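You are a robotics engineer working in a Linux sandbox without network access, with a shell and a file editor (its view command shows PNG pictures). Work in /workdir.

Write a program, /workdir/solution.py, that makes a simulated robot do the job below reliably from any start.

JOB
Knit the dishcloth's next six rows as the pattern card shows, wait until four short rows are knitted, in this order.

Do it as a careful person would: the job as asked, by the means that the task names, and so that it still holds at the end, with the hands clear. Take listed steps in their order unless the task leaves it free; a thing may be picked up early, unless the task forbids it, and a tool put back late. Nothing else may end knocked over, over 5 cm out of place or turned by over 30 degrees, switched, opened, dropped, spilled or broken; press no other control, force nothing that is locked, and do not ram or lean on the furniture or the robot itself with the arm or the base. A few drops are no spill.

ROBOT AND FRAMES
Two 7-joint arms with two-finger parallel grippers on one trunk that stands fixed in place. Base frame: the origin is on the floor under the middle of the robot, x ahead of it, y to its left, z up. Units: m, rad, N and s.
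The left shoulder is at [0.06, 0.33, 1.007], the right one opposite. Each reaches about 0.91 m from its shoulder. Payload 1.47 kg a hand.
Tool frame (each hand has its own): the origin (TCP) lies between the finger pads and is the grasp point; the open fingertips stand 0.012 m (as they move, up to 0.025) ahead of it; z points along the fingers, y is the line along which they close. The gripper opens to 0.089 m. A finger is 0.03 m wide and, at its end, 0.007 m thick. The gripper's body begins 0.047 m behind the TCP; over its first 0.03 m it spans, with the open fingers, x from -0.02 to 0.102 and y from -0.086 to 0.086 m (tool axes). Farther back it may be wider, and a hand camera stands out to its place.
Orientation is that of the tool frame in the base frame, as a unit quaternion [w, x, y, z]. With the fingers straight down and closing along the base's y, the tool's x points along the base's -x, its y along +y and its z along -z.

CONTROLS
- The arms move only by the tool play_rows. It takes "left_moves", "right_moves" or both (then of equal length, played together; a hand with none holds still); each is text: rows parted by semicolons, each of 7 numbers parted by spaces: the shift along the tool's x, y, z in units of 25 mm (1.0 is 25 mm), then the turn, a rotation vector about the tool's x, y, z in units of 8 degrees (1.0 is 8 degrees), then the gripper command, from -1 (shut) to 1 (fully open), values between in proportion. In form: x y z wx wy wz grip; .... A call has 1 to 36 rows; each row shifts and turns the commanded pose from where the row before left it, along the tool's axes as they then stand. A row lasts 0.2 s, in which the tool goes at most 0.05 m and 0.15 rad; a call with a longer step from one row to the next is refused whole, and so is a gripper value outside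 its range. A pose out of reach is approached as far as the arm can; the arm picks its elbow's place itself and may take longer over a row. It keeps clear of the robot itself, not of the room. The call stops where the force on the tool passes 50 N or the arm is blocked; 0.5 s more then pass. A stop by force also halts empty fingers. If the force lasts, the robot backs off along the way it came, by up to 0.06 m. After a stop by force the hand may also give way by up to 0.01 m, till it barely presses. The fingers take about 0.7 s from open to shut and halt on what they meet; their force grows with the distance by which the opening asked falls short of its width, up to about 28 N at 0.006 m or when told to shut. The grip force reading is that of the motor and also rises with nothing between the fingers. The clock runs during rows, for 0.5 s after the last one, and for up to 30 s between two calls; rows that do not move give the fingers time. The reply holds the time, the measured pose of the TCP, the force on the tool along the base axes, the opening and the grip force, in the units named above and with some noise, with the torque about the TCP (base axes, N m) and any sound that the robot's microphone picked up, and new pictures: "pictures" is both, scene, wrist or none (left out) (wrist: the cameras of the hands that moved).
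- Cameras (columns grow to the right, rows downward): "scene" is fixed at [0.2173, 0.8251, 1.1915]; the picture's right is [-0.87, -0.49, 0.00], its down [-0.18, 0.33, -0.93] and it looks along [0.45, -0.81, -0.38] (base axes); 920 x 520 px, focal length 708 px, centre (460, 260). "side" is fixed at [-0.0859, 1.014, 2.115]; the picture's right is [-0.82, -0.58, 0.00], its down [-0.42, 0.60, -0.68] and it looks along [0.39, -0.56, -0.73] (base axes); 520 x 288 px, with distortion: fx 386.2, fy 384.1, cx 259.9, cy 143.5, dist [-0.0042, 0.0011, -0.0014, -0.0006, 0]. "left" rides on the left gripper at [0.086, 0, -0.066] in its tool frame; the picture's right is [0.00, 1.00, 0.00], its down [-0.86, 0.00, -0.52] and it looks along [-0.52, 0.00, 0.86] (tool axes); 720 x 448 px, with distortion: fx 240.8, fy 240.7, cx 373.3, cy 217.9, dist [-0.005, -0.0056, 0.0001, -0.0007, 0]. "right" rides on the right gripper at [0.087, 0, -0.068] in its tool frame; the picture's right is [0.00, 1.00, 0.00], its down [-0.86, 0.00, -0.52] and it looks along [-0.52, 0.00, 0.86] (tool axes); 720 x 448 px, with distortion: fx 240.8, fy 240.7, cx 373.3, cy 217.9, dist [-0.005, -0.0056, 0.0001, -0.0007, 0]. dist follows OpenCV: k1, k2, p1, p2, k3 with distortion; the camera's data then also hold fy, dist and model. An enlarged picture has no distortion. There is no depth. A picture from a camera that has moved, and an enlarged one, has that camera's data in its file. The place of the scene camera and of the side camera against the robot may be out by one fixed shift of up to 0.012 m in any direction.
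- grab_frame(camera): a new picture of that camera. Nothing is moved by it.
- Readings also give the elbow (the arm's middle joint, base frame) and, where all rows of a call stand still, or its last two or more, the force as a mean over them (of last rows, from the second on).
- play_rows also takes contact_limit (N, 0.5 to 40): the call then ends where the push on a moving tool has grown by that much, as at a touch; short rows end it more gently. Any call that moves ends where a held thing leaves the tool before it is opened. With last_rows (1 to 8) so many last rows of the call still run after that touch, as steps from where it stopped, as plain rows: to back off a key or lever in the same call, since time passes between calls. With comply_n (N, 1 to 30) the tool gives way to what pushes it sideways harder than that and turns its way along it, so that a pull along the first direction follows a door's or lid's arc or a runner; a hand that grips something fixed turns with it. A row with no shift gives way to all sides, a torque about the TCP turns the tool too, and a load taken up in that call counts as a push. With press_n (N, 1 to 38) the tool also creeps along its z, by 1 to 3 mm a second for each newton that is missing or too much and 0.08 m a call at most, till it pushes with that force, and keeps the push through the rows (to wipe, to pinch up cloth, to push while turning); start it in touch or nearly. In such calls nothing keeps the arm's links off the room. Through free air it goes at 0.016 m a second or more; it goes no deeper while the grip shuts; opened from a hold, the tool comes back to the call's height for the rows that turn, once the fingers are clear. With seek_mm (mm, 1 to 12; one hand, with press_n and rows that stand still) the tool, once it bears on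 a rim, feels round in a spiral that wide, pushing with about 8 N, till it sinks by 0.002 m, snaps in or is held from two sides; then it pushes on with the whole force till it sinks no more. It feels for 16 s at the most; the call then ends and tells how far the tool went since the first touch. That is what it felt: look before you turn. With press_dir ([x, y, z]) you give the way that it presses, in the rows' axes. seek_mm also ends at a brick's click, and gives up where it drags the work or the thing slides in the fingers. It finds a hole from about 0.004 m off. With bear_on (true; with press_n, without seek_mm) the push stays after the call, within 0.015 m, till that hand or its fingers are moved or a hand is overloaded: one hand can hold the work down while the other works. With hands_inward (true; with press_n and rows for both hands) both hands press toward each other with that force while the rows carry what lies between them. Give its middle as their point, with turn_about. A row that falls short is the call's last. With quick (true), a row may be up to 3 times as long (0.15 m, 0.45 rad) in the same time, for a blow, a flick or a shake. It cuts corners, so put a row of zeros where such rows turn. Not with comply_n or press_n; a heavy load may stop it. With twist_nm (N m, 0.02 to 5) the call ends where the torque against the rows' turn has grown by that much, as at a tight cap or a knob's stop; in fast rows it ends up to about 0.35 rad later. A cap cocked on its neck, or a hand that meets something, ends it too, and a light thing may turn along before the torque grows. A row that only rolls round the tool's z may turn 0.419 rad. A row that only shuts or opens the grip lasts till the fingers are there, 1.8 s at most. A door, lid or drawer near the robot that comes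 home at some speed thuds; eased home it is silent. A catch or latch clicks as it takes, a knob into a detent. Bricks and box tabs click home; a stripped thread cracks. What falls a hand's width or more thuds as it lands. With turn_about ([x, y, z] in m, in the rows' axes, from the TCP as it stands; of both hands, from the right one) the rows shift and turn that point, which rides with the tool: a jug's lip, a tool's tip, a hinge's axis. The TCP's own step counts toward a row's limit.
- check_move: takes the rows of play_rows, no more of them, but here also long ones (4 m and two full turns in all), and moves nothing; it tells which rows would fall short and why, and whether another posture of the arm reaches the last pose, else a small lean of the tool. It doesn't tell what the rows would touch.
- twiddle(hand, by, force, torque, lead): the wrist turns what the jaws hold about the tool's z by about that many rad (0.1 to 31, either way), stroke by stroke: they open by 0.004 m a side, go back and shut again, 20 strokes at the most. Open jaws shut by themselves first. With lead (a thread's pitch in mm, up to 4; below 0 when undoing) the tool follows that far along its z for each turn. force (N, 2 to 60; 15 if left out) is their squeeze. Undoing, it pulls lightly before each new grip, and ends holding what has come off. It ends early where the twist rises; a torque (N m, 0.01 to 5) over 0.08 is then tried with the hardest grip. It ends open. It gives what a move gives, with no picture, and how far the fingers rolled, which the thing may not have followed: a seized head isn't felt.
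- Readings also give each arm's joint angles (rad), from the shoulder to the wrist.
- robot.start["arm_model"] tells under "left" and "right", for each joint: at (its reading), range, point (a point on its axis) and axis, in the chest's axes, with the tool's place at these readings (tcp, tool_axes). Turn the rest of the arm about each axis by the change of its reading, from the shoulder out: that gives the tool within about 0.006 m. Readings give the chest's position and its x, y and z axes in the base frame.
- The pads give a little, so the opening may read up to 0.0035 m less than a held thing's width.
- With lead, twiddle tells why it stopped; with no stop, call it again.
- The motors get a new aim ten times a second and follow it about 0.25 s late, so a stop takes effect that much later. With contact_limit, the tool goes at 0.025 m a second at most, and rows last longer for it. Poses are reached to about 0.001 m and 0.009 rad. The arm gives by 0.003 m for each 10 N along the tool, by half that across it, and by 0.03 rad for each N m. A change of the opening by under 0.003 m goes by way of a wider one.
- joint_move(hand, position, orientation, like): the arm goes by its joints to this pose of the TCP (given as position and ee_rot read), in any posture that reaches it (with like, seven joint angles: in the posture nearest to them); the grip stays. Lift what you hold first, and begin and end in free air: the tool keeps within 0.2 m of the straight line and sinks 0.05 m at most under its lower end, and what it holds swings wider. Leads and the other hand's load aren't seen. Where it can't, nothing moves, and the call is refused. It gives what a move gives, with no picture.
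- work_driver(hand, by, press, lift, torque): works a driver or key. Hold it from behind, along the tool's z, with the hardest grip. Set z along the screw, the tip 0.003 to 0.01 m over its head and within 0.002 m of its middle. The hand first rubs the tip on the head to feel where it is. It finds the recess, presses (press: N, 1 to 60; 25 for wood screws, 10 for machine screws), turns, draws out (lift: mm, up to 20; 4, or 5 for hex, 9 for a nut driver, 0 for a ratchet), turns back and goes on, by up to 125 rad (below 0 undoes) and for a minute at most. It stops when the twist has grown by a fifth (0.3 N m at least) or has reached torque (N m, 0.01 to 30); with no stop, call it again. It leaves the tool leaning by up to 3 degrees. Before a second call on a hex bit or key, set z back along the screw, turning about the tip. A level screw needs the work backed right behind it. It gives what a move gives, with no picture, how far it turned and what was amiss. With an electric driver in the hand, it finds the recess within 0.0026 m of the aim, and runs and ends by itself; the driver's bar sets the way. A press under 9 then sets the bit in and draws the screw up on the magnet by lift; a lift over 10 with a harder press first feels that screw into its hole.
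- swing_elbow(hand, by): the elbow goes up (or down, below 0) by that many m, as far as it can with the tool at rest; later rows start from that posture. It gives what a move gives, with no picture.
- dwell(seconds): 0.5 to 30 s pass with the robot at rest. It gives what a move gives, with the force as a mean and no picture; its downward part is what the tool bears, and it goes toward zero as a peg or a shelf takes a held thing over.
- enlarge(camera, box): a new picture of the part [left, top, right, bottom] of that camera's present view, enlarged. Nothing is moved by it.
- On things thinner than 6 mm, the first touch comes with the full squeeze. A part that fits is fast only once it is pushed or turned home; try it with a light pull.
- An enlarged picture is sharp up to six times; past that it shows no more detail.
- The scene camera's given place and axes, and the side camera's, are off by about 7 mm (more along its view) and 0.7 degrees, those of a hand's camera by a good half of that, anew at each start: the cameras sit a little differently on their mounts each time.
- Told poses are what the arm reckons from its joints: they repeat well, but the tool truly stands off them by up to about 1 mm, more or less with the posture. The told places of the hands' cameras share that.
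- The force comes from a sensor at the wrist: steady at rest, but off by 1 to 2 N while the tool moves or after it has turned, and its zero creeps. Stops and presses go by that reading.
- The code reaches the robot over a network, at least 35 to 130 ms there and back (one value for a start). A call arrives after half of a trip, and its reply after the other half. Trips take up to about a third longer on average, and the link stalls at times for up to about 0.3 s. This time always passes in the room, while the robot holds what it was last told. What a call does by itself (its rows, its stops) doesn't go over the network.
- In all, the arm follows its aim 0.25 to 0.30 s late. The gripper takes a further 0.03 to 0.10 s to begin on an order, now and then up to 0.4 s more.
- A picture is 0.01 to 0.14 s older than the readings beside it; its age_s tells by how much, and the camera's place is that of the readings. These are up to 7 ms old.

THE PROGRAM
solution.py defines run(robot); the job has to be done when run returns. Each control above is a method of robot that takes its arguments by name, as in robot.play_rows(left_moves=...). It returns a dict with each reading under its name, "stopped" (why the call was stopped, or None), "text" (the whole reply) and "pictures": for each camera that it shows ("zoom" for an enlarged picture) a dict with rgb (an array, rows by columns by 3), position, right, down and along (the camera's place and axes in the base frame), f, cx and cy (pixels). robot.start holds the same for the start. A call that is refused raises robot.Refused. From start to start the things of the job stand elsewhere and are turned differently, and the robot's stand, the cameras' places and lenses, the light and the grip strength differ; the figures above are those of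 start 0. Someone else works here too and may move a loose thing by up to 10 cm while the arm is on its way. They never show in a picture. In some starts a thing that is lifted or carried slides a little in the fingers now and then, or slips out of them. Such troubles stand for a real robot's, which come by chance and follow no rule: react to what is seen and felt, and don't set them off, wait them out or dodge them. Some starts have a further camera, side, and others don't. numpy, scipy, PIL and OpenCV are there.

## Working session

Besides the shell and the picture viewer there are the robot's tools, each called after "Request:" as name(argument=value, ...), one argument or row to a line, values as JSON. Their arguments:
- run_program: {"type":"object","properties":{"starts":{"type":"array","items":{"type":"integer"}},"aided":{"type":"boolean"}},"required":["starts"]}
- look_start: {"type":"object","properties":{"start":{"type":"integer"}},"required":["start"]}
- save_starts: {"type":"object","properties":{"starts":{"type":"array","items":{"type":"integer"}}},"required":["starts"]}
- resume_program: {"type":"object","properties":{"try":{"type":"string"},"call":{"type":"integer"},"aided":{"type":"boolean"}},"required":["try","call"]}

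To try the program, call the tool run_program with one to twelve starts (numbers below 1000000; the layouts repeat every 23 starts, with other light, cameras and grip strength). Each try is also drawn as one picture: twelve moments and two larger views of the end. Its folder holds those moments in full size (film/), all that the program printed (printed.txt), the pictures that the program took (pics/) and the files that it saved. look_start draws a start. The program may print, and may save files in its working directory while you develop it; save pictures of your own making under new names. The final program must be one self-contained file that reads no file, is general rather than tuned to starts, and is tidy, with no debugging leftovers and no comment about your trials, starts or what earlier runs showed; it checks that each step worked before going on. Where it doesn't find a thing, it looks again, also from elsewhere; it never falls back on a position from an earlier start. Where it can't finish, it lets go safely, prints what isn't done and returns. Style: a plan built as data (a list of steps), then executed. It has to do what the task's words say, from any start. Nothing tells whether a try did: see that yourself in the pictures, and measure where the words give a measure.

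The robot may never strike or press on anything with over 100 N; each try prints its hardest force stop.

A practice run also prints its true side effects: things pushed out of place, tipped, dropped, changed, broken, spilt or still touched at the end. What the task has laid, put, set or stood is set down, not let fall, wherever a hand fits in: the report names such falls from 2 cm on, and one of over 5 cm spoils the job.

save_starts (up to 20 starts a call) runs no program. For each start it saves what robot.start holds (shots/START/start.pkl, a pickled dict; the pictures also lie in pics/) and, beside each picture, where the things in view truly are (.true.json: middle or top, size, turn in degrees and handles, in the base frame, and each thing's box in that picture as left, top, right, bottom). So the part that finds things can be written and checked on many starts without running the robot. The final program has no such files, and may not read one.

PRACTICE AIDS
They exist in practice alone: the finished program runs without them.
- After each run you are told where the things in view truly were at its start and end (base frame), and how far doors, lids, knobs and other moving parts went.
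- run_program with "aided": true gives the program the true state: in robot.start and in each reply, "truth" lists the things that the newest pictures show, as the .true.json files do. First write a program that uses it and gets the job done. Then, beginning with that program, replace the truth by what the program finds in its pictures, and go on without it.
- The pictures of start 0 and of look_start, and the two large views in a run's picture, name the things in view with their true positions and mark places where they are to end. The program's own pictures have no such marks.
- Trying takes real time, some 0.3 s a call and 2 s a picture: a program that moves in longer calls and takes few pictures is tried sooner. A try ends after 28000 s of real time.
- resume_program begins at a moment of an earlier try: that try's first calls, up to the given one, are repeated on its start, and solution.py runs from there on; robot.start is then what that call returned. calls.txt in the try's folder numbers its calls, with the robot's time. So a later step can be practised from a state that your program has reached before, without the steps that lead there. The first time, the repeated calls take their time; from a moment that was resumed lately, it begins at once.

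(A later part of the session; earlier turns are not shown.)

Request:
run_program(
  starts=[12,24,145,100],
  aided=true,
)

```text
start 12: the program ran to its end; ended at 101 s after 40 calls; force stops 0; side effects: none; picture: runs/035_start12/film.png
truly, at the start (base frame, m): knitting machine middle [0.625, -0.1, 0.736], turned -90.0 degrees; stitch dial middle [0.601, 0.176, 0.834], turned to 120.0 degrees (shut 0.0, open 240.0); carriage handle middle [0.637, 0.176, 0.861], turned to 0.0 degrees (shut 0.0, open 80.0); carriage middle [0.594, 0.176, 0.813], slid to -0.276 (shut -0.44, open 0.44); right hold lever middle [0.637, 0.097, 0.805], slid to 0.0 (shut 0.0, open 0.013); fourteenth left needle middle [0.586, -0.012, 0.795], slid to 0.0695 (shut 0.0, open 0.07); right slip lever middle [0.663, 0.077, 0.816], slid to 0.0 (shut 0.0, open 0.013); thirteenth left needle middle [0.586, -0.019, 0.795], slid to 0.0695 (shut 0.0, open 0.07); twelfth left needle middle [0.586, -0.025, 0.795], slid to 0.0695 (shut 0.0, open 0.07); left hold lever middle [0.637, 0.254, 0.805], slid to 0.0 (shut 0.0, open 0.013); eleventh left needle middle [0.586, -0.032, 0.795], slid to 0.0695 (shut 0.0, open 0.07); first left needle middle [0.586, -0.097, 0.795], slid to 0.0695 (shut 0.0, open 0.07); tenth left needle middle [0.586, -0.038, 0.795], slid to 0.0695 (shut 0.0, open 0.07); second left needle middle [0.586, -0.09, 0.795], slid to 0.0695 (shut 0.0, open 0.07); ninth left needle middle [0.586, -0.045, 0.795], slid to 0.0695 (shut 0.0, open 0.07); third left needle middle [0.586, -0.084, 0.795], slid to 0.0695 (shut 0.0, open 0.07)
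truly, at the end (base frame, m): knitting machine middle [0.625, -0.1, 0.736], turned -90.0 degrees; knitting middle [0.557, -0.052, 0.756], its own corners [[0.558, -0.022, 0.717], [0.558, -0.103, 0.745], [0.558, -0.1, 0.781], [0.558, -0.004, 0.781]], 18% lying open; twelfth left needle middle [0.633, -0.025, 0.795], slid to 0.0224 (shut 0.0, open 0.07); thirteenth left needle middle [0.633, -0.019, 0.795], slid to 0.0223 (shut 0.0, open 0.07); fourteenth left needle middle [0.633, -0.012, 0.795], slid to 0.0224 (shut 0.0, open 0.07); eleventh left needle middle [0.633, -0.032, 0.795], slid to 0.0224 (shut 0.0, open 0.07); tenth left needle middle [0.633, -0.038, 0.795], slid to 0.0224 (shut 0.0, open 0.07); ninth left needle middle [0.633, -0.045, 0.795], slid to 0.0223 (shut 0.0, open 0.07); eighth left needle middle [0.633, -0.051, 0.795], slid to 0.0224 (shut 0.0, open 0.07); seventh left needle middle [0.633, -0.058, 0.795], slid to 0.0224 (shut 0.0, open 0.07); sixth left needle middle [0.633, -0.064, 0.795], slid to 0.0223 (shut 0.0, open 0.07); fifth left needle middle [0.633, -0.071, 0.795], slid to 0.0223 (shut 0.0, open 0.07); fourth left needle middle [0.633, -0.077, 0.795], slid to 0.0223 (shut 0.0, open 0.07); third left needle middle [0.633, -0.084, 0.795], slid to 0.0223 (shut 0.0, open 0.07); second left needle middle [0.633, -0.09, 0.795], slid to 0.0223 (shut 0.0, open 0.07); first left needle middle [0.633, -0.097, 0.795], slid to 0.0223 (shut 0.0, open 0.07)
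truly, parts that move: stitch dial turns from 0 (shut) to 240 (open) degrees: 120 at the start, 120 to 120 on the way, 120 at the end; carriage handle turns from 0 (shut) to 80 (open) degrees: 0 at the start, 0 to 0 on the way, -0 at the end; carriage slides from -440 (shut) to 440 (open) mm: -276 at the start, -276.3 to 227.1 on the way, -276.3 at the end; right hold lever slides from 0 (shut) to 13 (open) mm: 0 at the start, 0 to 13 on the way, 13 at the end; fourteenth left needle slides from 0 (shut) to 70 (open) mm: 69.5 at the start, 22.3 to 69.5 on the way, 22.4 at the end; right slip lever slides from 0 (shut) to 13 (open) mm: 0 at the start, 0 to 0 on the way, 0 at the end; thirteenth left needle slides from 0 (shut) to 70 (open) mm: 69.5 at the start, 22.3 to 69.5 on the way, 22.3 at the end; twelfth left needle slides from 0 (shut) to 70 (open) mm: 69.5 at the start, 22.3 to 69.5 on the way, 22.4 at the end

start 24: the program ran to its end; ended at 99 s after 40 calls; force stops 0; side effects: none; picture: runs/035_start24/film.png
truly, at the start (base frame, m): knitting machine middle [0.575, 0.0, 0.736], turned -90.0 degrees; forty-fifth right needle middle [0.605, -0.289, 0.795], slid to 0.0 (shut 0.0, open 0.07); forty-fourth right needle middle [0.606, -0.283, 0.795], slid to 0.0 (shut 0.0, open 0.07); forty-sixth right needle middle [0.605, -0.296, 0.795], slid to 0.0 (shut 0.0, open 0.07); forty-third right needle middle [0.606, -0.276, 0.795], slid to 0.0 (shut 0.0, open 0.07); forty-seventh right needle middle [0.605, -0.302, 0.795], slid to 0.0 (shut 0.0, open 0.07); forty-second right needle middle [0.606, -0.27, 0.795], slid to 0.0 (shut 0.0, open 0.07); forty-eighth right needle middle [0.605, -0.309, 0.795], slid to 0.0 (shut 0.0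, open 0.07); forty-first right needle middle [0.606, -0.263, 0.795], slid to 0.0 (shut 0.0, open 0.07); forty-ninth right needle middle [0.605, -0.315, 0.795], slid to 0.0 (shut 0.0, open 0.07); fortieth right needle middle [0.606, -0.257, 0.795], slid to 0.0 (shut 0.0, open 0.07); fiftieth right needle middle [0.605, -0.322, 0.795], slid to 0.0 (shut 0.0, open 0.07); thirty-ninth right needle middle [0.606, -0.25, 0.795], slid to 0.0 (shut 0.0, open 0.07); fifty-first right needle middle [0.605, -0.328, 0.795], slid to 0.0 (shut 0.0, open 0.07); thirty-eighth right needle middle [0.606, -0.244, 0.795], slid to 0.0 (shut 0.0, open 0.07); fifty-second right needle middle [0.605, -0.335, 0.795], slid to 0.0 (shut 0.0, open 0.07)
truly, at the end (base frame, m): knitting machine middle [0.575, 0.0, 0.736], turned -90.0 degrees; knitting middle [0.507, 0.048, 0.756], its own corners [[0.508, 0.078, 0.717], [0.508, -0.003, 0.745], [0.508, 0.0, 0.781], [0.508, 0.096, 0.781]], 18% lying open; thirteenth left needle middle [0.583, 0.081, 0.795], slid to 0.0224 (shut 0.0, open 0.07); twelfth left needle middle [0.583, 0.075, 0.795], slid to 0.0224 (shut 0.0, open 0.07); fourteenth left needle middle [0.583, 0.088, 0.795], slid to 0.0224 (shut 0.0, open 0.07); eleventh left needle middle [0.583, 0.068, 0.795], slid to 0.0224 (shut 0.0, open 0.07); fifteenth left needle middle [0.583, 0.094, 0.795], slid to 0.0223 (shut 0.0, open 0.07); tenth left needle middle [0.583, 0.062, 0.795], slid to 0.0223 (shut 0.0, open 0.07); ninth left needle middle [0.583, 0.055, 0.795], slid to 0.0223 (shut 0.0, open 0.07); eighth left needle middle [0.583, 0.049, 0.795], slid to 0.0222 (shut 0.0, open 0.07); seventh left needle middle [0.583, 0.042, 0.795], slid to 0.0223 (shut 0.0, open 0.07); sixth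 left needle middle [0.583, 0.036, 0.795], slid to 0.0223 (shut 0.0, open 0.07); fifth left needle middle [0.583, 0.029, 0.795], slid to 0.0224 (shut 0.0, open 0.07); fourth left needle middle [0.583, 0.023, 0.795], slid to 0.0224 (shut 0.0, open 0.07); third left needle middle [0.583, 0.016, 0.795], slid to 0.0223 (shut 0.0, open 0.07); second left needle middle [0.583, 0.01, 0.795], slid to 0.0223 (shut 0.0, open 0.07)
truly, parts that move: forty-fifth right needle slides from 0 (shut) to 70 (open) mm: 0 at the start, 0 to 0 on the way, 0 at the end; forty-fourth right needle slides from 0 (shut) to 70 (open) mm: 0 at the start, 0 to 0 on the way, 0 at the end; forty-sixth right needle slides from 0 (shut) to 70 (open) mm: 0 at the start, 0 to 0 on the way, 0 at the end; forty-third right needle slides from 0 (shut) to 70 (open) mm: 0 at the start, 0 to 0 on the way, 0 at the end; forty-seventh right needle slides from 0 (shut) to 70 (open) mm: 0 at the start, 0 to 0 on the way, 0 at the end; forty-second right needle slides from 0 (shut) to 70 (open) mm: 0 at the start, 0 to 0 on the way, 0 at the end; forty-eighth right needle slides from 0 (shut) to 70 (open) mm: 0 at the start, 0 to 0 on the way, 0 at the end; forty-first right needle slides from 0 (shut) to 70 (open) mm: 0 at the start, 0 to 0 on the way, 0 at the end

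start 145: the program ran to its end; ended at 100 s after 40 calls; force stops 0; side effects: none; picture: runs/035_start145/film.png
truly, at the start (base frame, m): knitting machine middle [0.625, 0.05, 0.736], turned -90.0 degrees; stitch dial middle [0.601, 0.326, 0.834], turned to 120.0 degrees (shut 0.0, open 240.0); carriage handle middle [0.637, 0.326, 0.861], turned to 0.0 degrees (shut 0.0, open 80.0); carriage middle [0.594, 0.326, 0.813], slid to -0.276 (shut -0.44, open 0.44); right hold lever middle [0.637, 0.247, 0.805], slid to 0.0 (shut 0.0, open 0.013); fourteenth left needle middle [0.586, 0.138, 0.795], slid to 0.0695 (shut 0.0, open 0.07); right slip lever middle [0.663, 0.227, 0.816], slid to 0.0 (shut 0.0, open 0.013); thirteenth left needle middle [0.586, 0.131, 0.795], slid to 0.0695 (shut 0.0, open 0.07); twelfth left needle middle [0.586, 0.125, 0.795], slid to 0.0695 (shut 0.0, open 0.07); eleventh left needle middle [0.586, 0.118, 0.795], slid to 0.0695 (shut 0.0, open 0.07); twenty-sixth left needle middle [0.656, 0.216, 0.795], slid to 0.0 (shut 0.0, open 0.07); tenth left needle middle [0.586, 0.112, 0.795], slid to 0.0695 (shut 0.0, open 0.07); twenty-fourth left needle middle [0.656, 0.203, 0.795], slid to 0.0 (shut 0.0, open 0.07); ninth left needle middle [0.586, 0.105, 0.795], slid to 0.0695 (shut 0.0, open 0.07); twenty-second left needle middle [0.656, 0.19, 0.795], slid to 0.0 (shut 0.0, open 0.07); eighth left needle middle [0.586, 0.099, 0.795], slid to 0.0695 (shut 0.0, open 0.07)
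truly, at the end (base frame, m): knitting machine middle [0.625, 0.05, 0.736], turned -90.0 degrees; knitting middle [0.557, 0.098, 0.756], its own corners [[0.558, 0.128, 0.717], [0.558, 0.047, 0.745], [0.558, 0.05, 0.781], [0.558, 0.146, 0.781]], 18% lying open; thirteenth left needle middle [0.633, 0.131, 0.795], slid to 0.0223 (shut 0.0, open 0.07); twelfth left needle middle [0.633, 0.125, 0.795], slid to 0.0224 (shut 0.0, open 0.07); fourteenth left needle middle [0.633, 0.138, 0.795], slid to 0.0222 (shut 0.0, open 0.07); eleventh left needle middle [0.633, 0.118, 0.795], slid to 0.0224 (shut 0.0, open 0.07); tenth left needle middle [0.633, 0.112, 0.795], slid to 0.0224 (shut 0.0, open 0.07); ninth left needle middle [0.633, 0.105, 0.795], slid to 0.0224 (shut 0.0, open 0.07); eighth left needle middle [0.633, 0.099, 0.795], slid to 0.0223 (shut 0.0, open 0.07); seventh left needle middle [0.633, 0.092, 0.795], slid to 0.0223 (shut 0.0, open 0.07); sixth left needle middle [0.633, 0.086, 0.795], slid to 0.0224 (shut 0.0, open 0.07); fifth left needle middle [0.633, 0.079, 0.795], slid to 0.0224 (shut 0.0, open 0.07); fourth left needle middle [0.633, 0.073, 0.795], slid to 0.0223 (shut 0.0, open 0.07); third left needle middle [0.633, 0.066, 0.795], slid to 0.0224 (shut 0.0, open 0.07); second left needle middle [0.633, 0.06, 0.795], slid to 0.0223 (shut 0.0, open 0.07); first left needle middle [0.633, 0.053, 0.795], slid to 0.0224 (shut 0.0, open 0.07)
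truly, parts that move: stitch dial turns from 0 (shut) to 240 (open) degrees: 120 at the start, 120 to 120 on the way, 120 at the end; carriage handle turns from 0 (shut) to 80 (open) degrees: 0 at the start, 0 to 0 on the way, -0 at the end; carriage slides from -440 (shut) to 440 (open) mm: -276 at the start, -276.1 to 228.9 on the way, -276.1 at the end; right hold lever slides from 0 (shut) to 13 (open) mm: 0 at the start, 0 to 13 on the way, 13 at the end; fourteenth left needle slides from 0 (shut) to 70 (open) mm: 69.5 at the start, 22.2 to 69.5 on the way, 22.2 at the end; right slip lever slides from 0 (shut) to 13 (open) mm: 0 at the start, 0 to 0 on the way, 0 at the end; thirteenth left needle slides from 0 (shut) to 70 (open) mm: 69.5 at the start, 22.3 to 69.5 on the way, 22.3 at the end; twelfth left needle slides from 0 (shut) to 70 (open) mm: 69.5 at the start, 22.3 to 69.5 on the way, 22.4 at the end

start 100: the program ran to its end; ended at 98 s after 40 calls; force stops 0; side effects: none; picture: runs/035_start100/film.png
truly, at the start (base frame, m): knitting machine middle [0.675, -0.05, 0.736], turned -90.0 degrees; stitch dial middle [0.651, 0.226, 0.834], turned to 120.0 degrees (shut 0.0, open 240.0); carriage middle [0.644, 0.226, 0.813], slid to -0.276 (shut -0.44, open 0.44); carriage handle middle [0.687, 0.226, 0.861], turned to 0.0 degrees (shut 0.0, open 80.0); fourteenth left needle middle [0.636, 0.038, 0.795], slid to 0.0695 (shut 0.0, open 0.07); thirteenth left needle middle [0.636, 0.031, 0.795], slid to 0.0695 (shut 0.0, open 0.07); twelfth left needle middle [0.636, 0.025, 0.795], slid to 0.0695 (shut 0.0, open 0.07); eleventh left needle middle [0.636, 0.018, 0.795], slid to 0.0695 (shut 0.0, open 0.07); tenth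 left needle middle [0.636, 0.012, 0.795], slid to 0.0695 (shut 0.0, open 0.07); ninth left needle middle [0.636, 0.005, 0.795], slid to 0.0695 (shut 0.0, open 0.07); right hold lever middle [0.687, 0.147, 0.805], slid to 0.0 (shut 0.0, open 0.013); eighth left needle middle [0.636, -0.001, 0.795], slid to 0.0695 (shut 0.0, open 0.07); seventh left needle middle [0.636, -0.008, 0.795], slid to 0.0695 (shut 0.0, open 0.07); sixth left needle middle [0.636, -0.014, 0.795], slid to 0.0695 (shut 0.0, open 0.07); fifth left needle middle [0.636, -0.021, 0.795], slid to 0.0695 (shut 0.0, open 0.07); knitting middle [0.607, -0.002, 0.756], its own corners [[0.608, 0.028, 0.717], [0.607, -0.053, 0.745], [0.608, -0.05, 0.781], [0.608, 0.046, 0.781]], 18% lying open
truly, at the end (base frame, m): knitting machine middle [0.675, -0.05, 0.736], turned -90.0 degrees; knitting middle [0.607, -0.002, 0.756], its own corners [[0.608, 0.028, 0.717], [0.608, -0.053, 0.745], [0.608, -0.05, 0.781], [0.608, 0.046, 0.781]], 18% lying open; thirteenth left needle middle [0.683, 0.031, 0.795], slid to 0.0224 (shut 0.0, open 0.07); twelfth left needle middle [0.683, 0.025, 0.795], slid to 0.0224 (shut 0.0, open 0.07); fourteenth left needle middle [0.683, 0.038, 0.795], slid to 0.0223 (shut 0.0, open 0.07); eleventh left needle middle [0.683, 0.018, 0.795], slid to 0.0224 (shut 0.0, open 0.07); tenth left needle middle [0.683, 0.012, 0.795], slid to 0.0223 (shut 0.0, open 0.07); ninth left needle middle [0.683, 0.005, 0.795], slid to 0.0223 (shut 0.0, open 0.07); eighth left needle middle [0.683, -0.001, 0.795], slid to 0.0224 (shut 0.0, open 0.07); seventh left needle middle [0.683, -0.008, 0.795], slid to 0.0224 (shut 0.0, open 0.07); sixth left needle middle [0.683, -0.014, 0.795], slid to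 0.0223 (shut 0.0, open 0.07); first left needle middle [0.683, -0.047, 0.795], slid to 0.0223 (shut 0.0, open 0.07); right hold lever middle [0.674, 0.148, 0.805], slid to 0.013 (shut 0.0, open 0.013); fifty-fourth right needle middle [0.705, -0.398, 0.795], slid to 0.0 (shut 0.0, open 0.07); fifty-fifth right needle middle [0.705, -0.404, 0.795], slid to 0.0 (shut 0.0, open 0.07); fifty-third right needle middle [0.705, -0.391, 0.795], slid to 0.0 (shut 0.0, open 0.07)
truly, parts that move: stitch dial turns from 0 (shut) to 240 (open) degrees: 120 at the start, 120 to 120 on the way, 120 at the end; carriage slides from -440 (shut) to 440 (open) mm: -276 at the start, -276.8 to 229.8 on the way, -276.8 at the end; carriage handle turns from 0 (shut) to 80 (open) degrees: 0 at the start, 0 to 0 on the way, -0 at the end; fourteenth left needle slides from 0 (shut) to 70 (open) mm: 69.5 at the start, 22.3 to 69.5 on the way, 22.3 at the end; thirteenth left needle slides from 0 (shut) to 70 (open) mm: 69.5 at the start, 22.3 to 69.5 on the way, 22.4 at the end; twelfth left needle slides from 0 (shut) to 70 (open) mm: 69.5 at the start, 22.3 to 69.5 on the way, 22.4 at the end; eleventh left needle slides from 0 (shut) to 70 (open) mm: 69.5 at the start, 22.3 to 69.5 on the way, 22.4 at the end; tenth left needle slides from 0 (shut) to 70 (open) mm: 69.5 at the start, 22.3 to 69.5 on the way, 22.3 at the end
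```

```bash
cd /workdir && cp dev/main.py solution.py; for d in runs/035_*; do echo $d; cut -c1-150 $d/log.txt; done
```

```text
runs/035_start100
zoom t=0.0  
l [30. 94. 30.] t=9.6  
l [55. 94.  8.] t=12.3  
l [55. 94. -6.] t=14.7  
l [ 2. 94. -6.] t=17.9  
l [ 0. 94. 50.] t=19.7  
l [-60.  50. 140.] t=21.5  
lever t=44.1  
pass t=68.2  
pass t=98.5  
runs/035_start12
zoom t=0.0  
l [30. 94. 30.] t=10.2  
l [55. 94.  8.] t=13.1  
l [55. 94. -6.] t=15.6  
l [ 2. 94. -6.] t=18.7  
l [ 0. 94. 50.] t=20.8  
l [-60.  50. 140.] t=22.7  
lever t=45.9  
pass t=70.9  
pass t=101.4  
runs/035_start145
zoom t=0.0  
l [30. 94. 30.] t=11.1  
l [55. 94.  8.] t=13.9  
l [55. 94. -6.] t=16.4  
l [ 2. 94. -6.] t=19.6  
l [ 0. 94. 50.] t=21.4  
l [-60.  50. 140.] t=23.2  
lever t=46.2  
pass t=70.8  
pass t=100.4  
runs/035_start24
zoom t=0.0  
l [30. 94. 30.] t=10.1  
l [55. 94.  8.] t=12.8  
l [55. 94. -6.] t=15.2  
l [ 2. 94. -6.] t=18.4  
l [ 0. 94. 50.] t=20.2  
l [-60.  50. 140.] t=22.0  
lever t=44.7  
pass t=69.1  
pass t=98.8  
```

```bash
cd /workdir && cp dev/main.py solution.py && python -m pyflakes solution.py 2>&1 | head; python -c "import solution"; awk 'length>120' solution.py; grep -n "open(\|truth\|pickle" solution.py; sed -n '/^def nearest_sites/,/^def adjust/p' solution.py; sed -n '/def needles_out/,/def set_lever/p' solution.py
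```

```text
python3.13: No module named pyflakes
def nearest_sites(points):
    """For each point, the nearest place where a teal cap can stand: they alternate with white ones by tens."""
    lanes = np.array([lane_y(n) for n in range(-29, 41) if (n - 1) % 20 >= 10])
    rows = np.array(list(ROWS.values()))
    return grid(rows[np.abs(points[..., :1] - rows).argmin(-1)],
                lanes[np.abs(points[..., 1:2] - lanes).argmin(-1)], 0.0)


def match_caps(view):
    """Tell which teal cap is which: the shift and yaw of the bed in the view's frame, the sites and their pixels."""
    teal = tealness(view)
    matches = [lay_pattern(view, blobs(ndimage.binary_fill_holes(teal > level), 15, 900)[0])
               for level in (0.33, 0.4, 0.27, 0.5)]
    return max(filter(None, matches), key=lambda match: len(match[-1]), default=None)


def lay_pattern(view, pixels):
    """Match the bed's pattern to these patches, over heights and shifts, or give None."""
    if len(pixels) < 12:
        return None
    points = view.on_level(pixels, 0.0)
    gaps = (points[:, None] - points).reshape(-1, 3)
    gaps = gaps[(np.abs(np.linalg.norm(gaps, axis=1) / PITCH - 1) < 0.35) & (gaps[:, 1] > 0)]
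    if len(gaps) < 8:
        return None
    yaw = float(np.median(np.arctan2(-gaps[:, 0], gaps[:, 1])))
    turned = Frame(yaw=yaw)
    anchors = grid(ROWS["rest"], lane_y(np.array([-1, 0, 19, 20])), 0.0)
    best_score, best = 9, None
    for z in np.arange(-0.05, 0.05, 0.001):
        points = turned.from_base(view.on_level(pixels, z))
        shifts = (points[:, None] - anchors).reshape(-1, 3)
        shifts = shifts[np.abs(shifts).max(1) < 0.064]
        placed = points - shifts[:, None]
        sites = nearest_sites(placed)
        misses = np.linalg.norm((placed - sites)[..., :2] / [0.004, 0.0015], axis=-1)
        scores = np.exp(-misses ** 2).sum(1)
        if scores.max(initial=0) > best_score:
            k = scores.argmax()
            best_score, best = scores[k], (shifts[k], sites[k], misses[k] < 1.6)
    if best is None:
        return None
    shift, sites, near = best
    numbered = number_caps(pixels, sites, near)
    if numbered is None:
        return None
    slide, sites, near = numbered
    return turned.to_base(shift - slide), yaw, sites[near], pixels[near]


def number_caps(pixels, sites, near):
    """Slide a match by whole lanes till the ends of the teal tens fit, if one slide fits best."""
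    flatten = cv2.findHomography(pixels[near], sites[near, :2] * 1000)[0]
    if flatten is None:
        return None
    points = grid(*cv2.perspectiveTransform(pixels[None], flatten)[0].T / 1000, 0.0)
    slides = grid(0.0, np.arange(-3, 4) * PITCH, 0.0)
    placed = points + slides[:, None]
    sites = nearest_sites(placed)
    near = np.linalg.norm(placed - sites, axis=-1) < 0.001
    second, best = np.argsort(near.sum(1))[-2:]
    return (slides[best], sites[best], near[best]) if near[best].sum() > max(near[second].sum(), 11) else None


def adjust(frame, sightings):
    def needles_out(self, count):
        """Push the rightmost working needles out to hold."""
        chosen = self.lanes("work")[:count]
        wanted = {**self.needles, **dict.fromkeys(chosen, "out")}
        if self.carriage - CARRIAGE_HALF < lane_y(chosen[-1]) + 0.07:
            raise Unfinished("the carriage is not clear at the left")
        y = np.mean([lane_y(lane) for lane in chosen])
        if wanted.get(chosen[-1] + 1) == "work":
            y = lane_y(chosen[-1]) + 0.0012 - FINGERS_HALF
        for _ in range(TRIES):
            drawn = self.push_butts(y)
            if not drawn and not self.measure_bed():
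                raise Unfinished("the needle bed is not to be seen")
            if self.see_needles(lambda: self.needles == wanted):
                return
            if any(self.needles[lane] != wanted[lane] for lane in LANES if lane not in chosen):
                raise Unfinished("another needle is out of its place")
            if drawn:
                y += 0.001 if self.needles[chosen[-1]] != "out" else -0.001
        raise Unfinished("the needles did not come fully out")

    def push_butts(self, y):
        """Set the shut fingertips behind the working butts and, if they get down, draw them to the front."""
        arm, stance = self.left, attitude(0, 28)
        behind, front, low = ROWS["work"] + 0.008, ROWS["out"] + 0.0025, -0.0055
        arm.travel(([0.03, y, 0.03], stance), point=TOE)
        arm.feel([behind, y, 0.008], stance, TOE, 3, step=0.004)
        miss = arm.feel([behind, y, low], stance, TOE, 3)
        down = abs(miss[1]) < 0.0012 and miss[2] < 0.003
        if down:
            arm.feel([front, y, low], stance, TOE, 5, step=0.005)
        x = min(arm.where(TOE)[0] + 0.005, behind)
        arm.travel(([x, y, low + 0.003], stance), ([x, y, 0.02], stance), ([0.0, y, 0.05], stance), point=TOE)
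        return down

    def set_lever(self, mark):
```

Request:
run_program(
  starts=[200,201,202,203,204,205,206,207,208,209,210,211],
)

```text
start 200: the program ran to its end; ended at 293 s after 146 calls; force stops 0; side effects: none; picture: runs/036_start200/film.png
truly, at the start (base frame, m): knitting machine middle [0.575, 0.05, 0.736], turned -90.0 degrees; twenty-sixth right needle middle [0.606, -0.116, 0.795], slid to 0.0 (shut 0.0, open 0.07); twenty-fifth right needle middle [0.606, -0.109, 0.795], slid to 0.0 (shut 0.0, open 0.07); twenty-seventh right needle middle [0.606, -0.122, 0.795], slid to 0.0 (shut 0.0, open 0.07); twenty-fourth right needle middle [0.606, -0.103, 0.795], slid to 0.0 (shut 0.0, open 0.07); twenty-eighth right needle middle [0.606, -0.129, 0.795], slid to 0.0 (shut 0.0, open 0.07); twenty-third right needle middle [0.606, -0.096, 0.795], slid to 0.0 (shut 0.0, open 0.07); twenty-ninth right needle middle [0.606, -0.135, 0.795], slid to 0.0 (shut 0.0, open 0.07); twenty-second right needle middle [0.606, -0.09, 0.795], slid to 0.0 (shut 0.0, open 0.07); thirtieth right needle middle [0.606, -0.142, 0.795], slid to 0.0 (shut 0.0, open 0.07); twenty-first right needle middle [0.606, -0.083, 0.795], slid to 0.0 (shut 0.0, open 0.07); thirty-first right needle middle [0.606, -0.148, 0.795], slid to 0.0 (shut 0.0, open 0.07); twentieth right needle middle [0.606, -0.077, 0.795], slid to 0.0 (shut 0.0, open 0.07); thirty-second right needle middle [0.606, -0.155, 0.795], slid to 0.0 (shut 0.0, open 0.07); nineteenth right needle middle [0.606, -0.07, 0.795], slid to 0.0 (shut 0.0, open 0.07); thirty-third right needle middle [0.606, -0.161, 0.795], slid to 0.0 (shut 0.0, open 0.07)
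truly, at the end (base frame, m): knitting machine middle [0.575, 0.05, 0.736], turned -90.0 degrees; stitch dial middle [0.551, 0.325, 0.834], turned to 120.0 degrees (shut 0.0, open 240.0); carriage middle [0.544, 0.325, 0.813], slid to -0.2752 (shut -0.44, open 0.44); carriage handle middle [0.587, 0.325, 0.861], turned to 0.0 degrees (shut 0.0, open 80.0); left hold lever middle [0.587, 0.404, 0.805], slid to 0.0 (shut 0.0, open 0.013); left slip lever middle [0.613, 0.424, 0.816], slid to 0.0 (shut 0.0, open 0.013); sixty-first left needle middle [0.606, 0.443, 0.795], slid to 0.0 (shut 0.0, open 0.07); sixtieth left needle middle [0.606, 0.437, 0.795], slid to 0.0 (shut 0.0, open 0.07); sixty-second left needle middle [0.606, 0.45, 0.795], slid to 0.0 (shut 0.0, open 0.07); fifty-ninth left needle middle [0.606, 0.43, 0.795], slid to 0.0 (shut 0.0, open 0.07); sixty-third left needle middle [0.606, 0.456, 0.795], slid to 0.0 (shut 0.0, open 0.07); fifty-eighth left needle middle [0.606, 0.424, 0.795], slid to 0.0 (shut 0.0, open 0.07); sixty-fourth left needle middle [0.606, 0.463, 0.795], slid to 0.0 (shut 0.0, open 0.07); sixty-fifth left needle middle [0.606, 0.469, 0.795], slid to 0.0 (shut 0.0, open 0.07); fifty-fourth right needle middle [0.605, -0.298, 0.795], slid to 0.0 (shut 0.0, open 0.07); fifty-fifth right needle middle [0.605, -0.304, 0.795], slid to 0.0 (shut 0.0, open 0.07)
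truly, parts that move: twenty-sixth right needle slides from 0 (shut) to 70 (open) mm: 0 at the start, 0 to 0 on the way, 0 at the end; twenty-fifth right needle slides from 0 (shut) to 70 (open) mm: 0 at the start, 0 to 0 on the way, 0 at the end; twenty-seventh right needle slides from 0 (shut) to 70 (open) mm: 0 at the start, 0 to 0 on the way, 0 at the end; twenty-fourth right needle slides from 0 (shut) to 70 (open) mm: 0 at the start, 0 to 0 on the way, 0 at the end; twenty-eighth right needle slides from 0 (shut) to 70 (open) mm: 0 at the start, 0 to 0 on the way, 0 at the end; twenty-third right needle slides from 0 (shut) to 70 (open) mm: 0 at the start, 0 to 0 on the way, 0 at the end; twenty-ninth right needle slides from 0 (shut) to 70 (open) mm: 0 at the start, 0 to 0 on the way, 0 at the end; twenty-second right needle slides from 0 (shut) to 70 (open) mm: 0 at the start, 0 to 0 on the way, 0 at the end
Rows 30 to 35 are knitted.

start 201: the program ran to its end; ended at 295 s after 147 calls; force stops 0; side effects: none; picture: runs/036_start201/film.png
truly, at the start (base frame, m): knitting machine middle [0.625, 0.0, 0.736], turned -90.0 degrees; stitch dial middle [0.601, 0.276, 0.834], turned to 120.0 degrees (shut 0.0, open 240.0); twenty-seventh right needle middle [0.656, -0.172, 0.795], slid to 0.0 (shut 0.0, open 0.07); twenty-eighth right needle middle [0.656, -0.179, 0.795], slid to 0.0 (shut 0.0, open 0.07); twenty-sixth right needle middle [0.656, -0.166, 0.795], slid to 0.0 (shut 0.0, open 0.07); twenty-ninth right needle middle [0.656, -0.185, 0.795], slid to 0.0 (shut 0.0, open 0.07); twenty-fifth right needle middle [0.656, -0.159, 0.795], slid to 0.0 (shut 0.0, open 0.07); thirtieth right needle middle [0.656, -0.192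, 0.795], slid to 0.0 (shut 0.0, open 0.07); twenty-fourth right needle middle [0.656, -0.153, 0.795], slid to 0.0 (shut 0.0, open 0.07); thirty-first right needle middle [0.656, -0.198, 0.795], slid to 0.0 (shut 0.0, open 0.07); twenty-third right needle middle [0.656, -0.146, 0.795], slid to 0.0 (shut 0.0, open 0.07); thirty-second right needle middle [0.656, -0.205, 0.795], slid to 0.0 (shut 0.0, open 0.07); twenty-second right needle middle [0.656, -0.14, 0.795], slid to 0.0 (shut 0.0, open 0.07); thirty-third right needle middle [0.656, -0.211, 0.795], slid to 0.0 (shut 0.0, open 0.07); twenty-first right needle middle [0.656, -0.133, 0.795], slid to 0.0 (shut 0.0, open 0.07); thirty-fourth right needle middle [0.656, -0.218, 0.795], slid to 0.0 (shut 0.0, open 0.07)
truly, at the end (base frame, m): knitting machine middle [0.625, 0.0, 0.736], turned -90.0 degrees; stitch dial middle [0.601, 0.277, 0.834], turned to 120.0 degrees (shut 0.0, open 240.0); carriage middle [0.594, 0.277, 0.813], slid to -0.2767 (shut -0.44, open 0.44); carriage handle middle [0.637, 0.276, 0.861], turned to 0.0 degrees (shut 0.0, open 80.0); left hold lever middle [0.637, 0.355, 0.805], slid to 0.0 (shut 0.0, open 0.013); left slip lever middle [0.663, 0.375, 0.816], slid to 0.0 (shut 0.0, open 0.013); sixtieth left needle middle [0.656, 0.387, 0.795], slid to 0.0 (shut 0.0, open 0.07); sixty-first left needle middle [0.656, 0.393, 0.795], slid to 0.0 (shut 0.0, open 0.07); fifty-ninth left needle middle [0.656, 0.38, 0.795], slid to 0.0 (shut 0.0, open 0.07); sixty-second left needle middle [0.656, 0.4, 0.795], slid to 0.0 (shut 0.0, open 0.07); fifty-eighth left needle middle [0.656, 0.374, 0.795], slid to 0.0 (shut 0.0, open 0.07); sixty-third left needle middle [0.656, 0.406, 0.795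], slid to 0.0 (shut 0.0, open 0.07); sixty-fourth left needle middle [0.656, 0.413, 0.795], slid to 0.0 (shut 0.0, open 0.07); fifty-fourth right needle middle [0.655, -0.348, 0.795], slid to 0.0 (shut 0.0, open 0.07); fifty-fifth right needle middle [0.655, -0.354, 0.795], slid to 0.0 (shut 0.0, open 0.07); fifty-third right needle middle [0.655, -0.341, 0.795], slid to 0.0 (shut 0.0, open 0.07)
truly, parts that move: stitch dial turns from 0 (shut) to 240 (open) degrees: 120 at the start, 120 to 120 on the way, 120 at the end; twenty-seventh right needle slides from 0 (shut) to 70 (open) mm: 0 at the start, 0 to 0 on the way, 0 at the end; twenty-eighth right needle slides from 0 (shut) to 70 (open) mm: 0 at the start, 0 to 0 on the way, 0 at the end; twenty-sixth right needle slides from 0 (shut) to 70 (open) mm: 0 at the start, 0 to 0 on the way, 0 at the end; twenty-ninth right needle slides from 0 (shut) to 70 (open) mm: 0 at the start, 0 to 0 on the way, 0 at the end; twenty-fifth right needle slides from 0 (shut) to 70 (open) mm: 0 at the start, 0 to 0 on the way, 0 at the end; thirtieth right needle slides from 0 (shut) to 70 (open) mm: 0 at the start, 0 to 0 on the way, 0 at the end; twenty-fourth right needle slides from 0 (shut) to 70 (open) mm: 0 at the start, 0 to 0 on the way, 0 at the end
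Rows 30 to 35 are knitted.

start 202: the program ran to its end; ended at 291 s after 147 calls; force stops 0; side effects: none; picture: runs/036_start202/film.png
truly, at the start (base frame, m): knitting machine middle [0.675, -0.05, 0.736], turned -90.0 degrees; thirty-third right needle middle [0.706, -0.261, 0.795], slid to 0.0 (shut 0.0, open 0.07); thirty-second right needle middle [0.706, -0.255, 0.795], slid to 0.0 (shut 0.0, open 0.07); thirty-fourth right needle middle [0.706, -0.268, 0.795], slid to 0.0 (shut 0.0, open 0.07); thirty-first right needle middle [0.706, -0.248, 0.795], slid to 0.0 (shut 0.0, open 0.07); thirty-fifth right needle middle [0.706, -0.274, 0.795], slid to 0.0 (shut 0.0, open 0.07); thirtieth right needle middle [0.706, -0.242, 0.795], slid to 0.0 (shut 0.0, open 0.07); thirty-sixth right needle middle [0.706, -0.281, 0.795], slid to 0.0 (shut 0.0, open 0.07); twenty-ninth right needle middle [0.706, -0.235, 0.795], slid to 0.0 (shut 0.0, open 0.07); thirty-seventh right needle middle [0.706, -0.287, 0.795], slid to 0.0 (shut 0.0, open 0.07); twenty-eighth right needle middle [0.706, -0.229, 0.795], slid to 0.0 (shut 0.0, open 0.07); thirty-eighth right needle middle [0.705, -0.294, 0.795], slid to 0.0 (shut 0.0, open 0.07); twenty-seventh right needle middle [0.706, -0.222, 0.795], slid to 0.0 (shut 0.0, open 0.07); thirty-ninth right needle middle [0.705, -0.3, 0.795], slid to 0.0 (shut 0.0, open 0.07); twenty-sixth right needle middle [0.706, -0.216, 0.795], slid to 0.0 (shut 0.0, open 0.07); fortieth right needle middle [0.705, -0.307, 0.795], slid to 0.0 (shut 0.0, open 0.07)
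truly, at the end (base frame, m): knitting machine middle [0.675, -0.05, 0.736], turned -90.0 degrees; stitch dial middle [0.651, 0.227, 0.834], turned to 120.0 degrees (shut 0.0, open 240.0); carriage middle [0.644, 0.227, 0.813], slid to -0.277 (shut -0.44, open 0.44); carriage handle middle [0.687, 0.227, 0.861], turned to 0.0 degrees (shut 0.0, open 80.0); left hold lever middle [0.687, 0.305, 0.805], slid to 0.0 (shut 0.0, open 0.013); left slip lever middle [0.713, 0.325, 0.816], slid to 0.0 (shut 0.0, open 0.013); sixty-first left needle middle [0.706, 0.343, 0.795], slid to 0.0 (shut 0.0, open 0.07); sixtieth left needle middle [0.706, 0.337, 0.795], slid to 0.0 (shut 0.0, open 0.07); sixty-second left needle middle [0.706, 0.35, 0.795], slid to 0.0 (shut 0.0, open 0.07); fifty-ninth left needle middle [0.706, 0.33, 0.795], slid to 0.0 (shut 0.0, open 0.07); sixty-third left needle middle [0.706, 0.356, 0.795], slid to 0.0 (shut 0.0, open 0.07); fifty-eighth left needle middle [0.706, 0.324, 0.795], slid to 0.0 (shut 0.0, open 0.07); sixty-fourth left needle middle [0.706, 0.363, 0.795], slid to 0.0 (shut 0.0, open 0.07); fifty-fourth right needle middle [0.705, -0.398, 0.795], slid to 0.0 (shut 0.0, open 0.07); fifty-fifth right needle middle [0.705, -0.404, 0.795], slid to 0.0 (shut 0.0, open 0.07); fifty-third right needle middle [0.705, -0.391, 0.795], slid to 0.0 (shut 0.0, open 0.07)
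truly, parts that move: thirty-third right needle slides from 0 (shut) to 70 (open) mm: 0 at the start, 0 to 0 on the way, 0 at the end; thirty-second right needle slides from 0 (shut) to 70 (open) mm: 0 at the start, 0 to 0 on the way, 0 at the end; thirty-fourth right needle slides from 0 (shut) to 70 (open) mm: 0 at the start, 0 to 0 on the way, 0 at the end; thirty-first right needle slides from 0 (shut) to 70 (open) mm: 0 at the start, 0 to 0 on the way, 0 at the end; thirty-fifth right needle slides from 0 (shut) to 70 (open) mm: 0 at the start, 0 to 0 on the way, 0 at the end; thirtieth right needle slides from 0 (shut) to 70 (open) mm: 0 at the start, 0 to 0 on the way, 0 at the end; thirty-sixth right needle slides from 0 (shut) to 70 (open) mm: 0 at the start, 0 to 0 on the way, 0 at the end; twenty-ninth right needle slides from 0 (shut) to 70 (open) mm: 0 at the start, 0 to 0 on the way, 0 at the end
Rows 30 to 35 are knitted.

start 203: the program ran to its end; ended at 285 s after 146 calls; force stops 0; side effects: none; picture: runs/036_start203/film.png
truly, at the start (base frame, m): knitting machine middle [0.675, 0.0, 0.736], turned -90.0 degrees; thirty-ninth right needle middle [0.706, -0.25, 0.795], slid to 0.0 (shut 0.0, open 0.07); fortieth right needle middle [0.706, -0.257, 0.795], slid to 0.0 (shut 0.0, open 0.07); thirty-eighth right needle middle [0.706, -0.244, 0.795], slid to 0.0 (shut 0.0, open 0.07); forty-first right needle middle [0.706, -0.263, 0.795], slid to 0.0 (shut 0.0, open 0.07); thirty-seventh right needle middle [0.706, -0.237, 0.795], slid to 0.0 (shut 0.0, open 0.07); forty-second right needle middle [0.706, -0.27, 0.795], slid to 0.0 (shut 0.0, open 0.07); thirty-sixth right needle middle [0.706, -0.231, 0.795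], slid to 0.0 (shut 0.0, open 0.07); forty-third right needle middle [0.706, -0.276, 0.795], slid to 0.0 (shut 0.0, open 0.07); thirty-fifth right needle middle [0.706, -0.224, 0.795], slid to 0.0 (shut 0.0, open 0.07); forty-fourth right needle middle [0.706, -0.283, 0.795], slid to 0.0 (shut 0.0, open 0.07); thirty-fourth right needle middle [0.706, -0.218, 0.795], slid to 0.0 (shut 0.0, open 0.07); forty-fifth right needle middle [0.705, -0.289, 0.795], slid to 0.0 (shut 0.0, open 0.07); thirty-third right needle middle [0.706, -0.211, 0.795], slid to 0.0 (shut 0.0, open 0.07); forty-sixth right needle middle [0.705, -0.296, 0.795], slid to 0.0 (shut 0.0, open 0.07); thirty-second right needle middle [0.706, -0.205, 0.795], slid to 0.0 (shut 0.0, open 0.07)
truly, at the end (base frame, m): knitting machine middle [0.675, 0.0, 0.736], turned -90.0 degrees; stitch dial middle [0.651, 0.277, 0.834], turned to 120.0 degrees (shut 0.0, open 240.0); carriage middle [0.644, 0.277, 0.813], slid to -0.2774 (shut -0.44, open 0.44); carriage handle middle [0.687, 0.277, 0.861], turned to 0.0 degrees (shut 0.0, open 80.0); left hold lever middle [0.687, 0.356, 0.805], slid to 0.0 (shut 0.0, open 0.013); left slip lever middle [0.713, 0.376, 0.816], slid to 0.0 (shut 0.0, open 0.013); fifty-fourth right needle middle [0.705, -0.348, 0.795], slid to 0.0 (shut 0.0, open 0.07); fifty-fifth right needle middle [0.705, -0.354, 0.795], slid to 0.0 (shut 0.0, open 0.07); fifty-third right needle middle [0.705, -0.341, 0.795], slid to 0.0 (shut 0.0, open 0.07); fifty-sixth right needle middle [0.705, -0.361, 0.795], slid to 0.0 (shut 0.0, open 0.07); fifty-second right needle middle [0.705, -0.335, 0.795], slid to 0.0 (shut 0.0, open 0.07); fifty-seventh right needle middle [0.705, -0.367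, 0.795], slid to 0.0 (shut 0.0, open 0.07); fifty-first right needle middle [0.705, -0.328, 0.795], slid to 0.0 (shut 0.0, open 0.07); fifty-eighth right needle middle [0.705, -0.374, 0.795], slid to 0.0 (shut 0.0, open 0.07); sixtieth left needle middle [0.706, 0.387, 0.795], slid to 0.0 (shut 0.0, open 0.07); sixty-first left needle middle [0.706, 0.393, 0.795], slid to 0.0 (shut 0.0, open 0.07)
truly, parts that move: thirty-ninth right needle slides from 0 (shut) to 70 (open) mm: 0 at the start, 0 to 0 on the way, 0 at the end; fortieth right needle slides from 0 (shut) to 70 (open) mm: 0 at the start, 0 to 0 on the way, 0 at the end; thirty-eighth right needle slides from 0 (shut) to 70 (open) mm: 0 at the start, 0 to 0 on the way, 0 at the end; forty-first right needle slides from 0 (shut) to 70 (open) mm: 0 at the start, 0 to 0 on the way, 0 at the end; thirty-seventh right needle slides from 0 (shut) to 70 (open) mm: 0 at the start, 0 to 0 on the way, 0 at the end; forty-second right needle slides from 0 (shut) to 70 (open) mm: 0 at the start, 0 to 0 on the way, 0 at the end; thirty-sixth right needle slides from 0 (shut) to 70 (open) mm: 0 at the start, 0 to 0 on the way, 0 at the end; forty-third right needle slides from 0 (shut) to 70 (open) mm: 0 at the start, 0 to 0 on the way, 0 at the end
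Rows 30 to 35 are knitted.

start 204: the program ran to its end; ended at 298 s after 147 calls; force stops 0; side effects: none; picture: runs/036_start204/film.png
truly, at the start (base frame, m): knitting machine middle [0.575, -0.1, 0.736], turned -90.0 degrees; stitch dial middle [0.551, 0.176, 0.834], turned to 120.0 degrees (shut 0.0, open 240.0); carriage handle middle [0.587, 0.176, 0.861], turned to 0.0 degrees (shut 0.0, open 80.0); carriage middle [0.544, 0.176, 0.813], slid to -0.276 (shut -0.44, open 0.44); right hold lever middle [0.587, 0.097, 0.805], slid to 0.0 (shut 0.0, open 0.013); right slip lever middle [0.613, 0.077, 0.816], slid to 0.0 (shut 0.0, open 0.013); left hold lever middle [0.587, 0.254, 0.805], slid to 0.0 (shut 0.0, open 0.013); twenty-sixth left needle middle [0.606, 0.066, 0.795], slid to 0.0 (shut 0.0, open 0.07); fourteenth left needle middle [0.536, -0.012, 0.795], slid to 0.0695 (shut 0.0, open 0.07); thirteenth left needle middle [0.536, -0.019, 0.795], slid to 0.0695 (shut 0.0, open 0.07); twelfth left needle middle [0.536, -0.025, 0.795], slid to 0.0695 (shut 0.0, open 0.07); left slip lever middle [0.613, 0.274, 0.816], slid to 0.0 (shut 0.0, open 0.013); eleventh left needle middle [0.536, -0.032, 0.795], slid to 0.0695 (shut 0.0, open 0.07); tenth left needle middle [0.536, -0.038, 0.795], slid to 0.0695 (shut 0.0, open 0.07); ninth left needle middle [0.536, -0.045, 0.795], slid to 0.0695 (shut 0.0, open 0.07); eighth left needle middle [0.536, -0.051, 0.795], slid to 0.0695 (shut 0.0, open 0.07)
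truly, at the end (base frame, m): knitting machine middle [0.575, -0.1, 0.736], turned -90.0 degrees; stitch dial middle [0.551, 0.177, 0.834], turned to 120.0 degrees (shut 0.0, open 240.0); carriage middle [0.544, 0.177, 0.813], slid to -0.277 (shut -0.44, open 0.44); carriage handle middle [0.587, 0.177, 0.861], turned to 0.0 degrees (shut 0.0, open 80.0); left hold lever middle [0.587, 0.255, 0.805], slid to 0.0 (shut 0.0, open 0.013); left slip lever middle [0.613, 0.275, 0.816], slid to 0.0 (shut 0.0, open 0.013); fifty-fourth right needle middle [0.605, -0.448, 0.795], slid to 0.0 (shut 0.0, open 0.07); fifty-fifth right needle middle [0.605, -0.454, 0.795], slid to 0.0 (shut 0.0, open 0.07); fifty-third right needle middle [0.605, -0.441, 0.795], slid to 0.0 (shut 0.0, open 0.07); fifty-sixth right needle middle [0.605, -0.461, 0.795], slid to 0.0 (shut 0.0, open 0.07); fifty-second right needle middle [0.605, -0.435, 0.795], slid to 0.0 (shut 0.0, open 0.07); fifty-seventh right needle middle [0.605, -0.467, 0.795], slid to 0.0 (shut 0.0, open 0.07); fifty-first right needle middle [0.605, -0.428, 0.795], slid to 0.0 (shut 0.0, open 0.07); fifty-eighth right needle middle [0.605, -0.474, 0.795], slid to 0.0 (shut 0.0, open 0.07); fiftieth right needle middle [0.605, -0.422, 0.795], slid to 0.0 (shut 0.0, open 0.07); fifty-ninth right needle middle [0.605, -0.48, 0.795], slid to 0.0 (shut 0.0, open 0.07)
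truly, parts that move: stitch dial turns from 0 (shut) to 240 (open) degrees: 120 at the start, 120 to 120 on the way, 120 at the end; carriage handle turns from 0 (shut) to 80 (open) degrees: 0 at the start, 0 to 0 on the way, 0 at the end; carriage slides from -440 (shut) to 440 (open) mm: -276 at the start, -277.3 to 229.4 on the way, -277 at the end; right hold lever slides from 0 (shut) to 13 (open) mm: 0 at the start, 0 to 13 on the way, -0 at the end; right slip lever slides from 0 (shut) to 13 (open) mm: 0 at the start, 0 to 0 on the way, 0 at the end; left hold lever slides from 0 (shut) to 13 (open) mm: 0 at the start, 0 to 0 on the way, 0 at the end; twenty-sixth left needle slides from 0 (shut) to 70 (open) mm: 0 at the start, 0 to 0 on the way, 0 at the end; fourteenth left needle slides from 0 (shut) to 70 (open) mm: 69.5 at the start, 22.2 to 69.5 on the way, 22.4 at the end
Rows 30 to 35 are knitted.

start 205: the program ran to its end; ended at 289 s after 147 calls; force stops 0; side effects: none; picture: runs/036_start205/film.png
truly, at the start (base frame, m): knitting machine middle [0.675, -0.05, 0.736], turned -90.0 degrees; stitch dial middle [0.651, 0.226, 0.834], turned to 120.0 degrees (shut 0.0, open 240.0); carriage handle middle [0.687, 0.226, 0.861], turned to 0.0 degrees (shut 0.0, open 80.0); carriage middle [0.644, 0.226, 0.813], slid to -0.276 (shut -0.44, open 0.44); first left needle middle [0.636, -0.047, 0.795], slid to 0.0695 (shut 0.0, open 0.07); second left needle middle [0.636, -0.04, 0.795], slid to 0.0695 (shut 0.0, open 0.07); third left needle middle [0.636, -0.034, 0.795], slid to 0.0695 (shut 0.0, open 0.07); fourth left needle middle [0.636, -0.027, 0.795], slid to 0.0695 (shut 0.0, open 0.07); fifth left needle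 middle [0.636, -0.021, 0.795], slid to 0.0695 (shut 0.0, open 0.07); sixth left needle middle [0.636, -0.014, 0.795], slid to 0.0695 (shut 0.0, open 0.07); twenty-third right needle middle [0.706, -0.196, 0.795], slid to 0.0 (shut 0.0, open 0.07); twenty-second right needle middle [0.706, -0.19, 0.795], slid to 0.0 (shut 0.0, open 0.07); twenty-fourth right needle middle [0.706, -0.203, 0.795], slid to 0.0 (shut 0.0, open 0.07); twenty-first right needle middle [0.706, -0.183, 0.795], slid to 0.0 (shut 0.0, open 0.07); twenty-fifth right needle middle [0.706, -0.209, 0.795], slid to 0.0 (shut 0.0, open 0.07); seventh left needle middle [0.636, -0.008, 0.795], slid to 0.0695 (shut 0.0, open 0.07)
truly, at the end (base frame, m): knitting machine middle [0.675, -0.05, 0.736], turned -90.0 degrees; stitch dial middle [0.651, 0.227, 0.834], turned to 120.0 degrees (shut 0.0, open 240.0); carriage middle [0.644, 0.227, 0.813], slid to -0.2768 (shut -0.44, open 0.44); carriage handle middle [0.687, 0.227, 0.861], turned to 0.0 degrees (shut 0.0, open 80.0); left hold lever middle [0.687, 0.305, 0.805], slid to 0.0 (shut 0.0, open 0.013); left slip lever middle [0.713, 0.325, 0.816], slid to 0.0 (shut 0.0, open 0.013); fifty-fourth right needle middle [0.705, -0.398, 0.795], slid to 0.0 (shut 0.0, open 0.07); fifty-fifth right needle middle [0.705, -0.404, 0.795], slid to 0.0 (shut 0.0, open 0.07); fifty-third right needle middle [0.705, -0.391, 0.795], slid to 0.0 (shut 0.0, open 0.07); fifty-sixth right needle middle [0.705, -0.411, 0.795], slid to 0.0 (shut 0.0, open 0.07); fifty-second right needle middle [0.705, -0.385, 0.795], slid to 0.0 (shut 0.0, open 0.07); fifty-seventh right needle middle [0.705, -0.417, 0.795], slid to 0.0 (shut 0.0, open 0.07); fifty-first right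 needle middle [0.705, -0.378, 0.795], slid to 0.0 (shut 0.0, open 0.07); fifty-eighth right needle middle [0.705, -0.424, 0.795], slid to 0.0 (shut 0.0, open 0.07); fiftieth right needle middle [0.705, -0.372, 0.795], slid to 0.0 (shut 0.0, open 0.07); fifty-ninth right needle middle [0.705, -0.43, 0.795], slid to 0.0 (shut 0.0, open 0.07)
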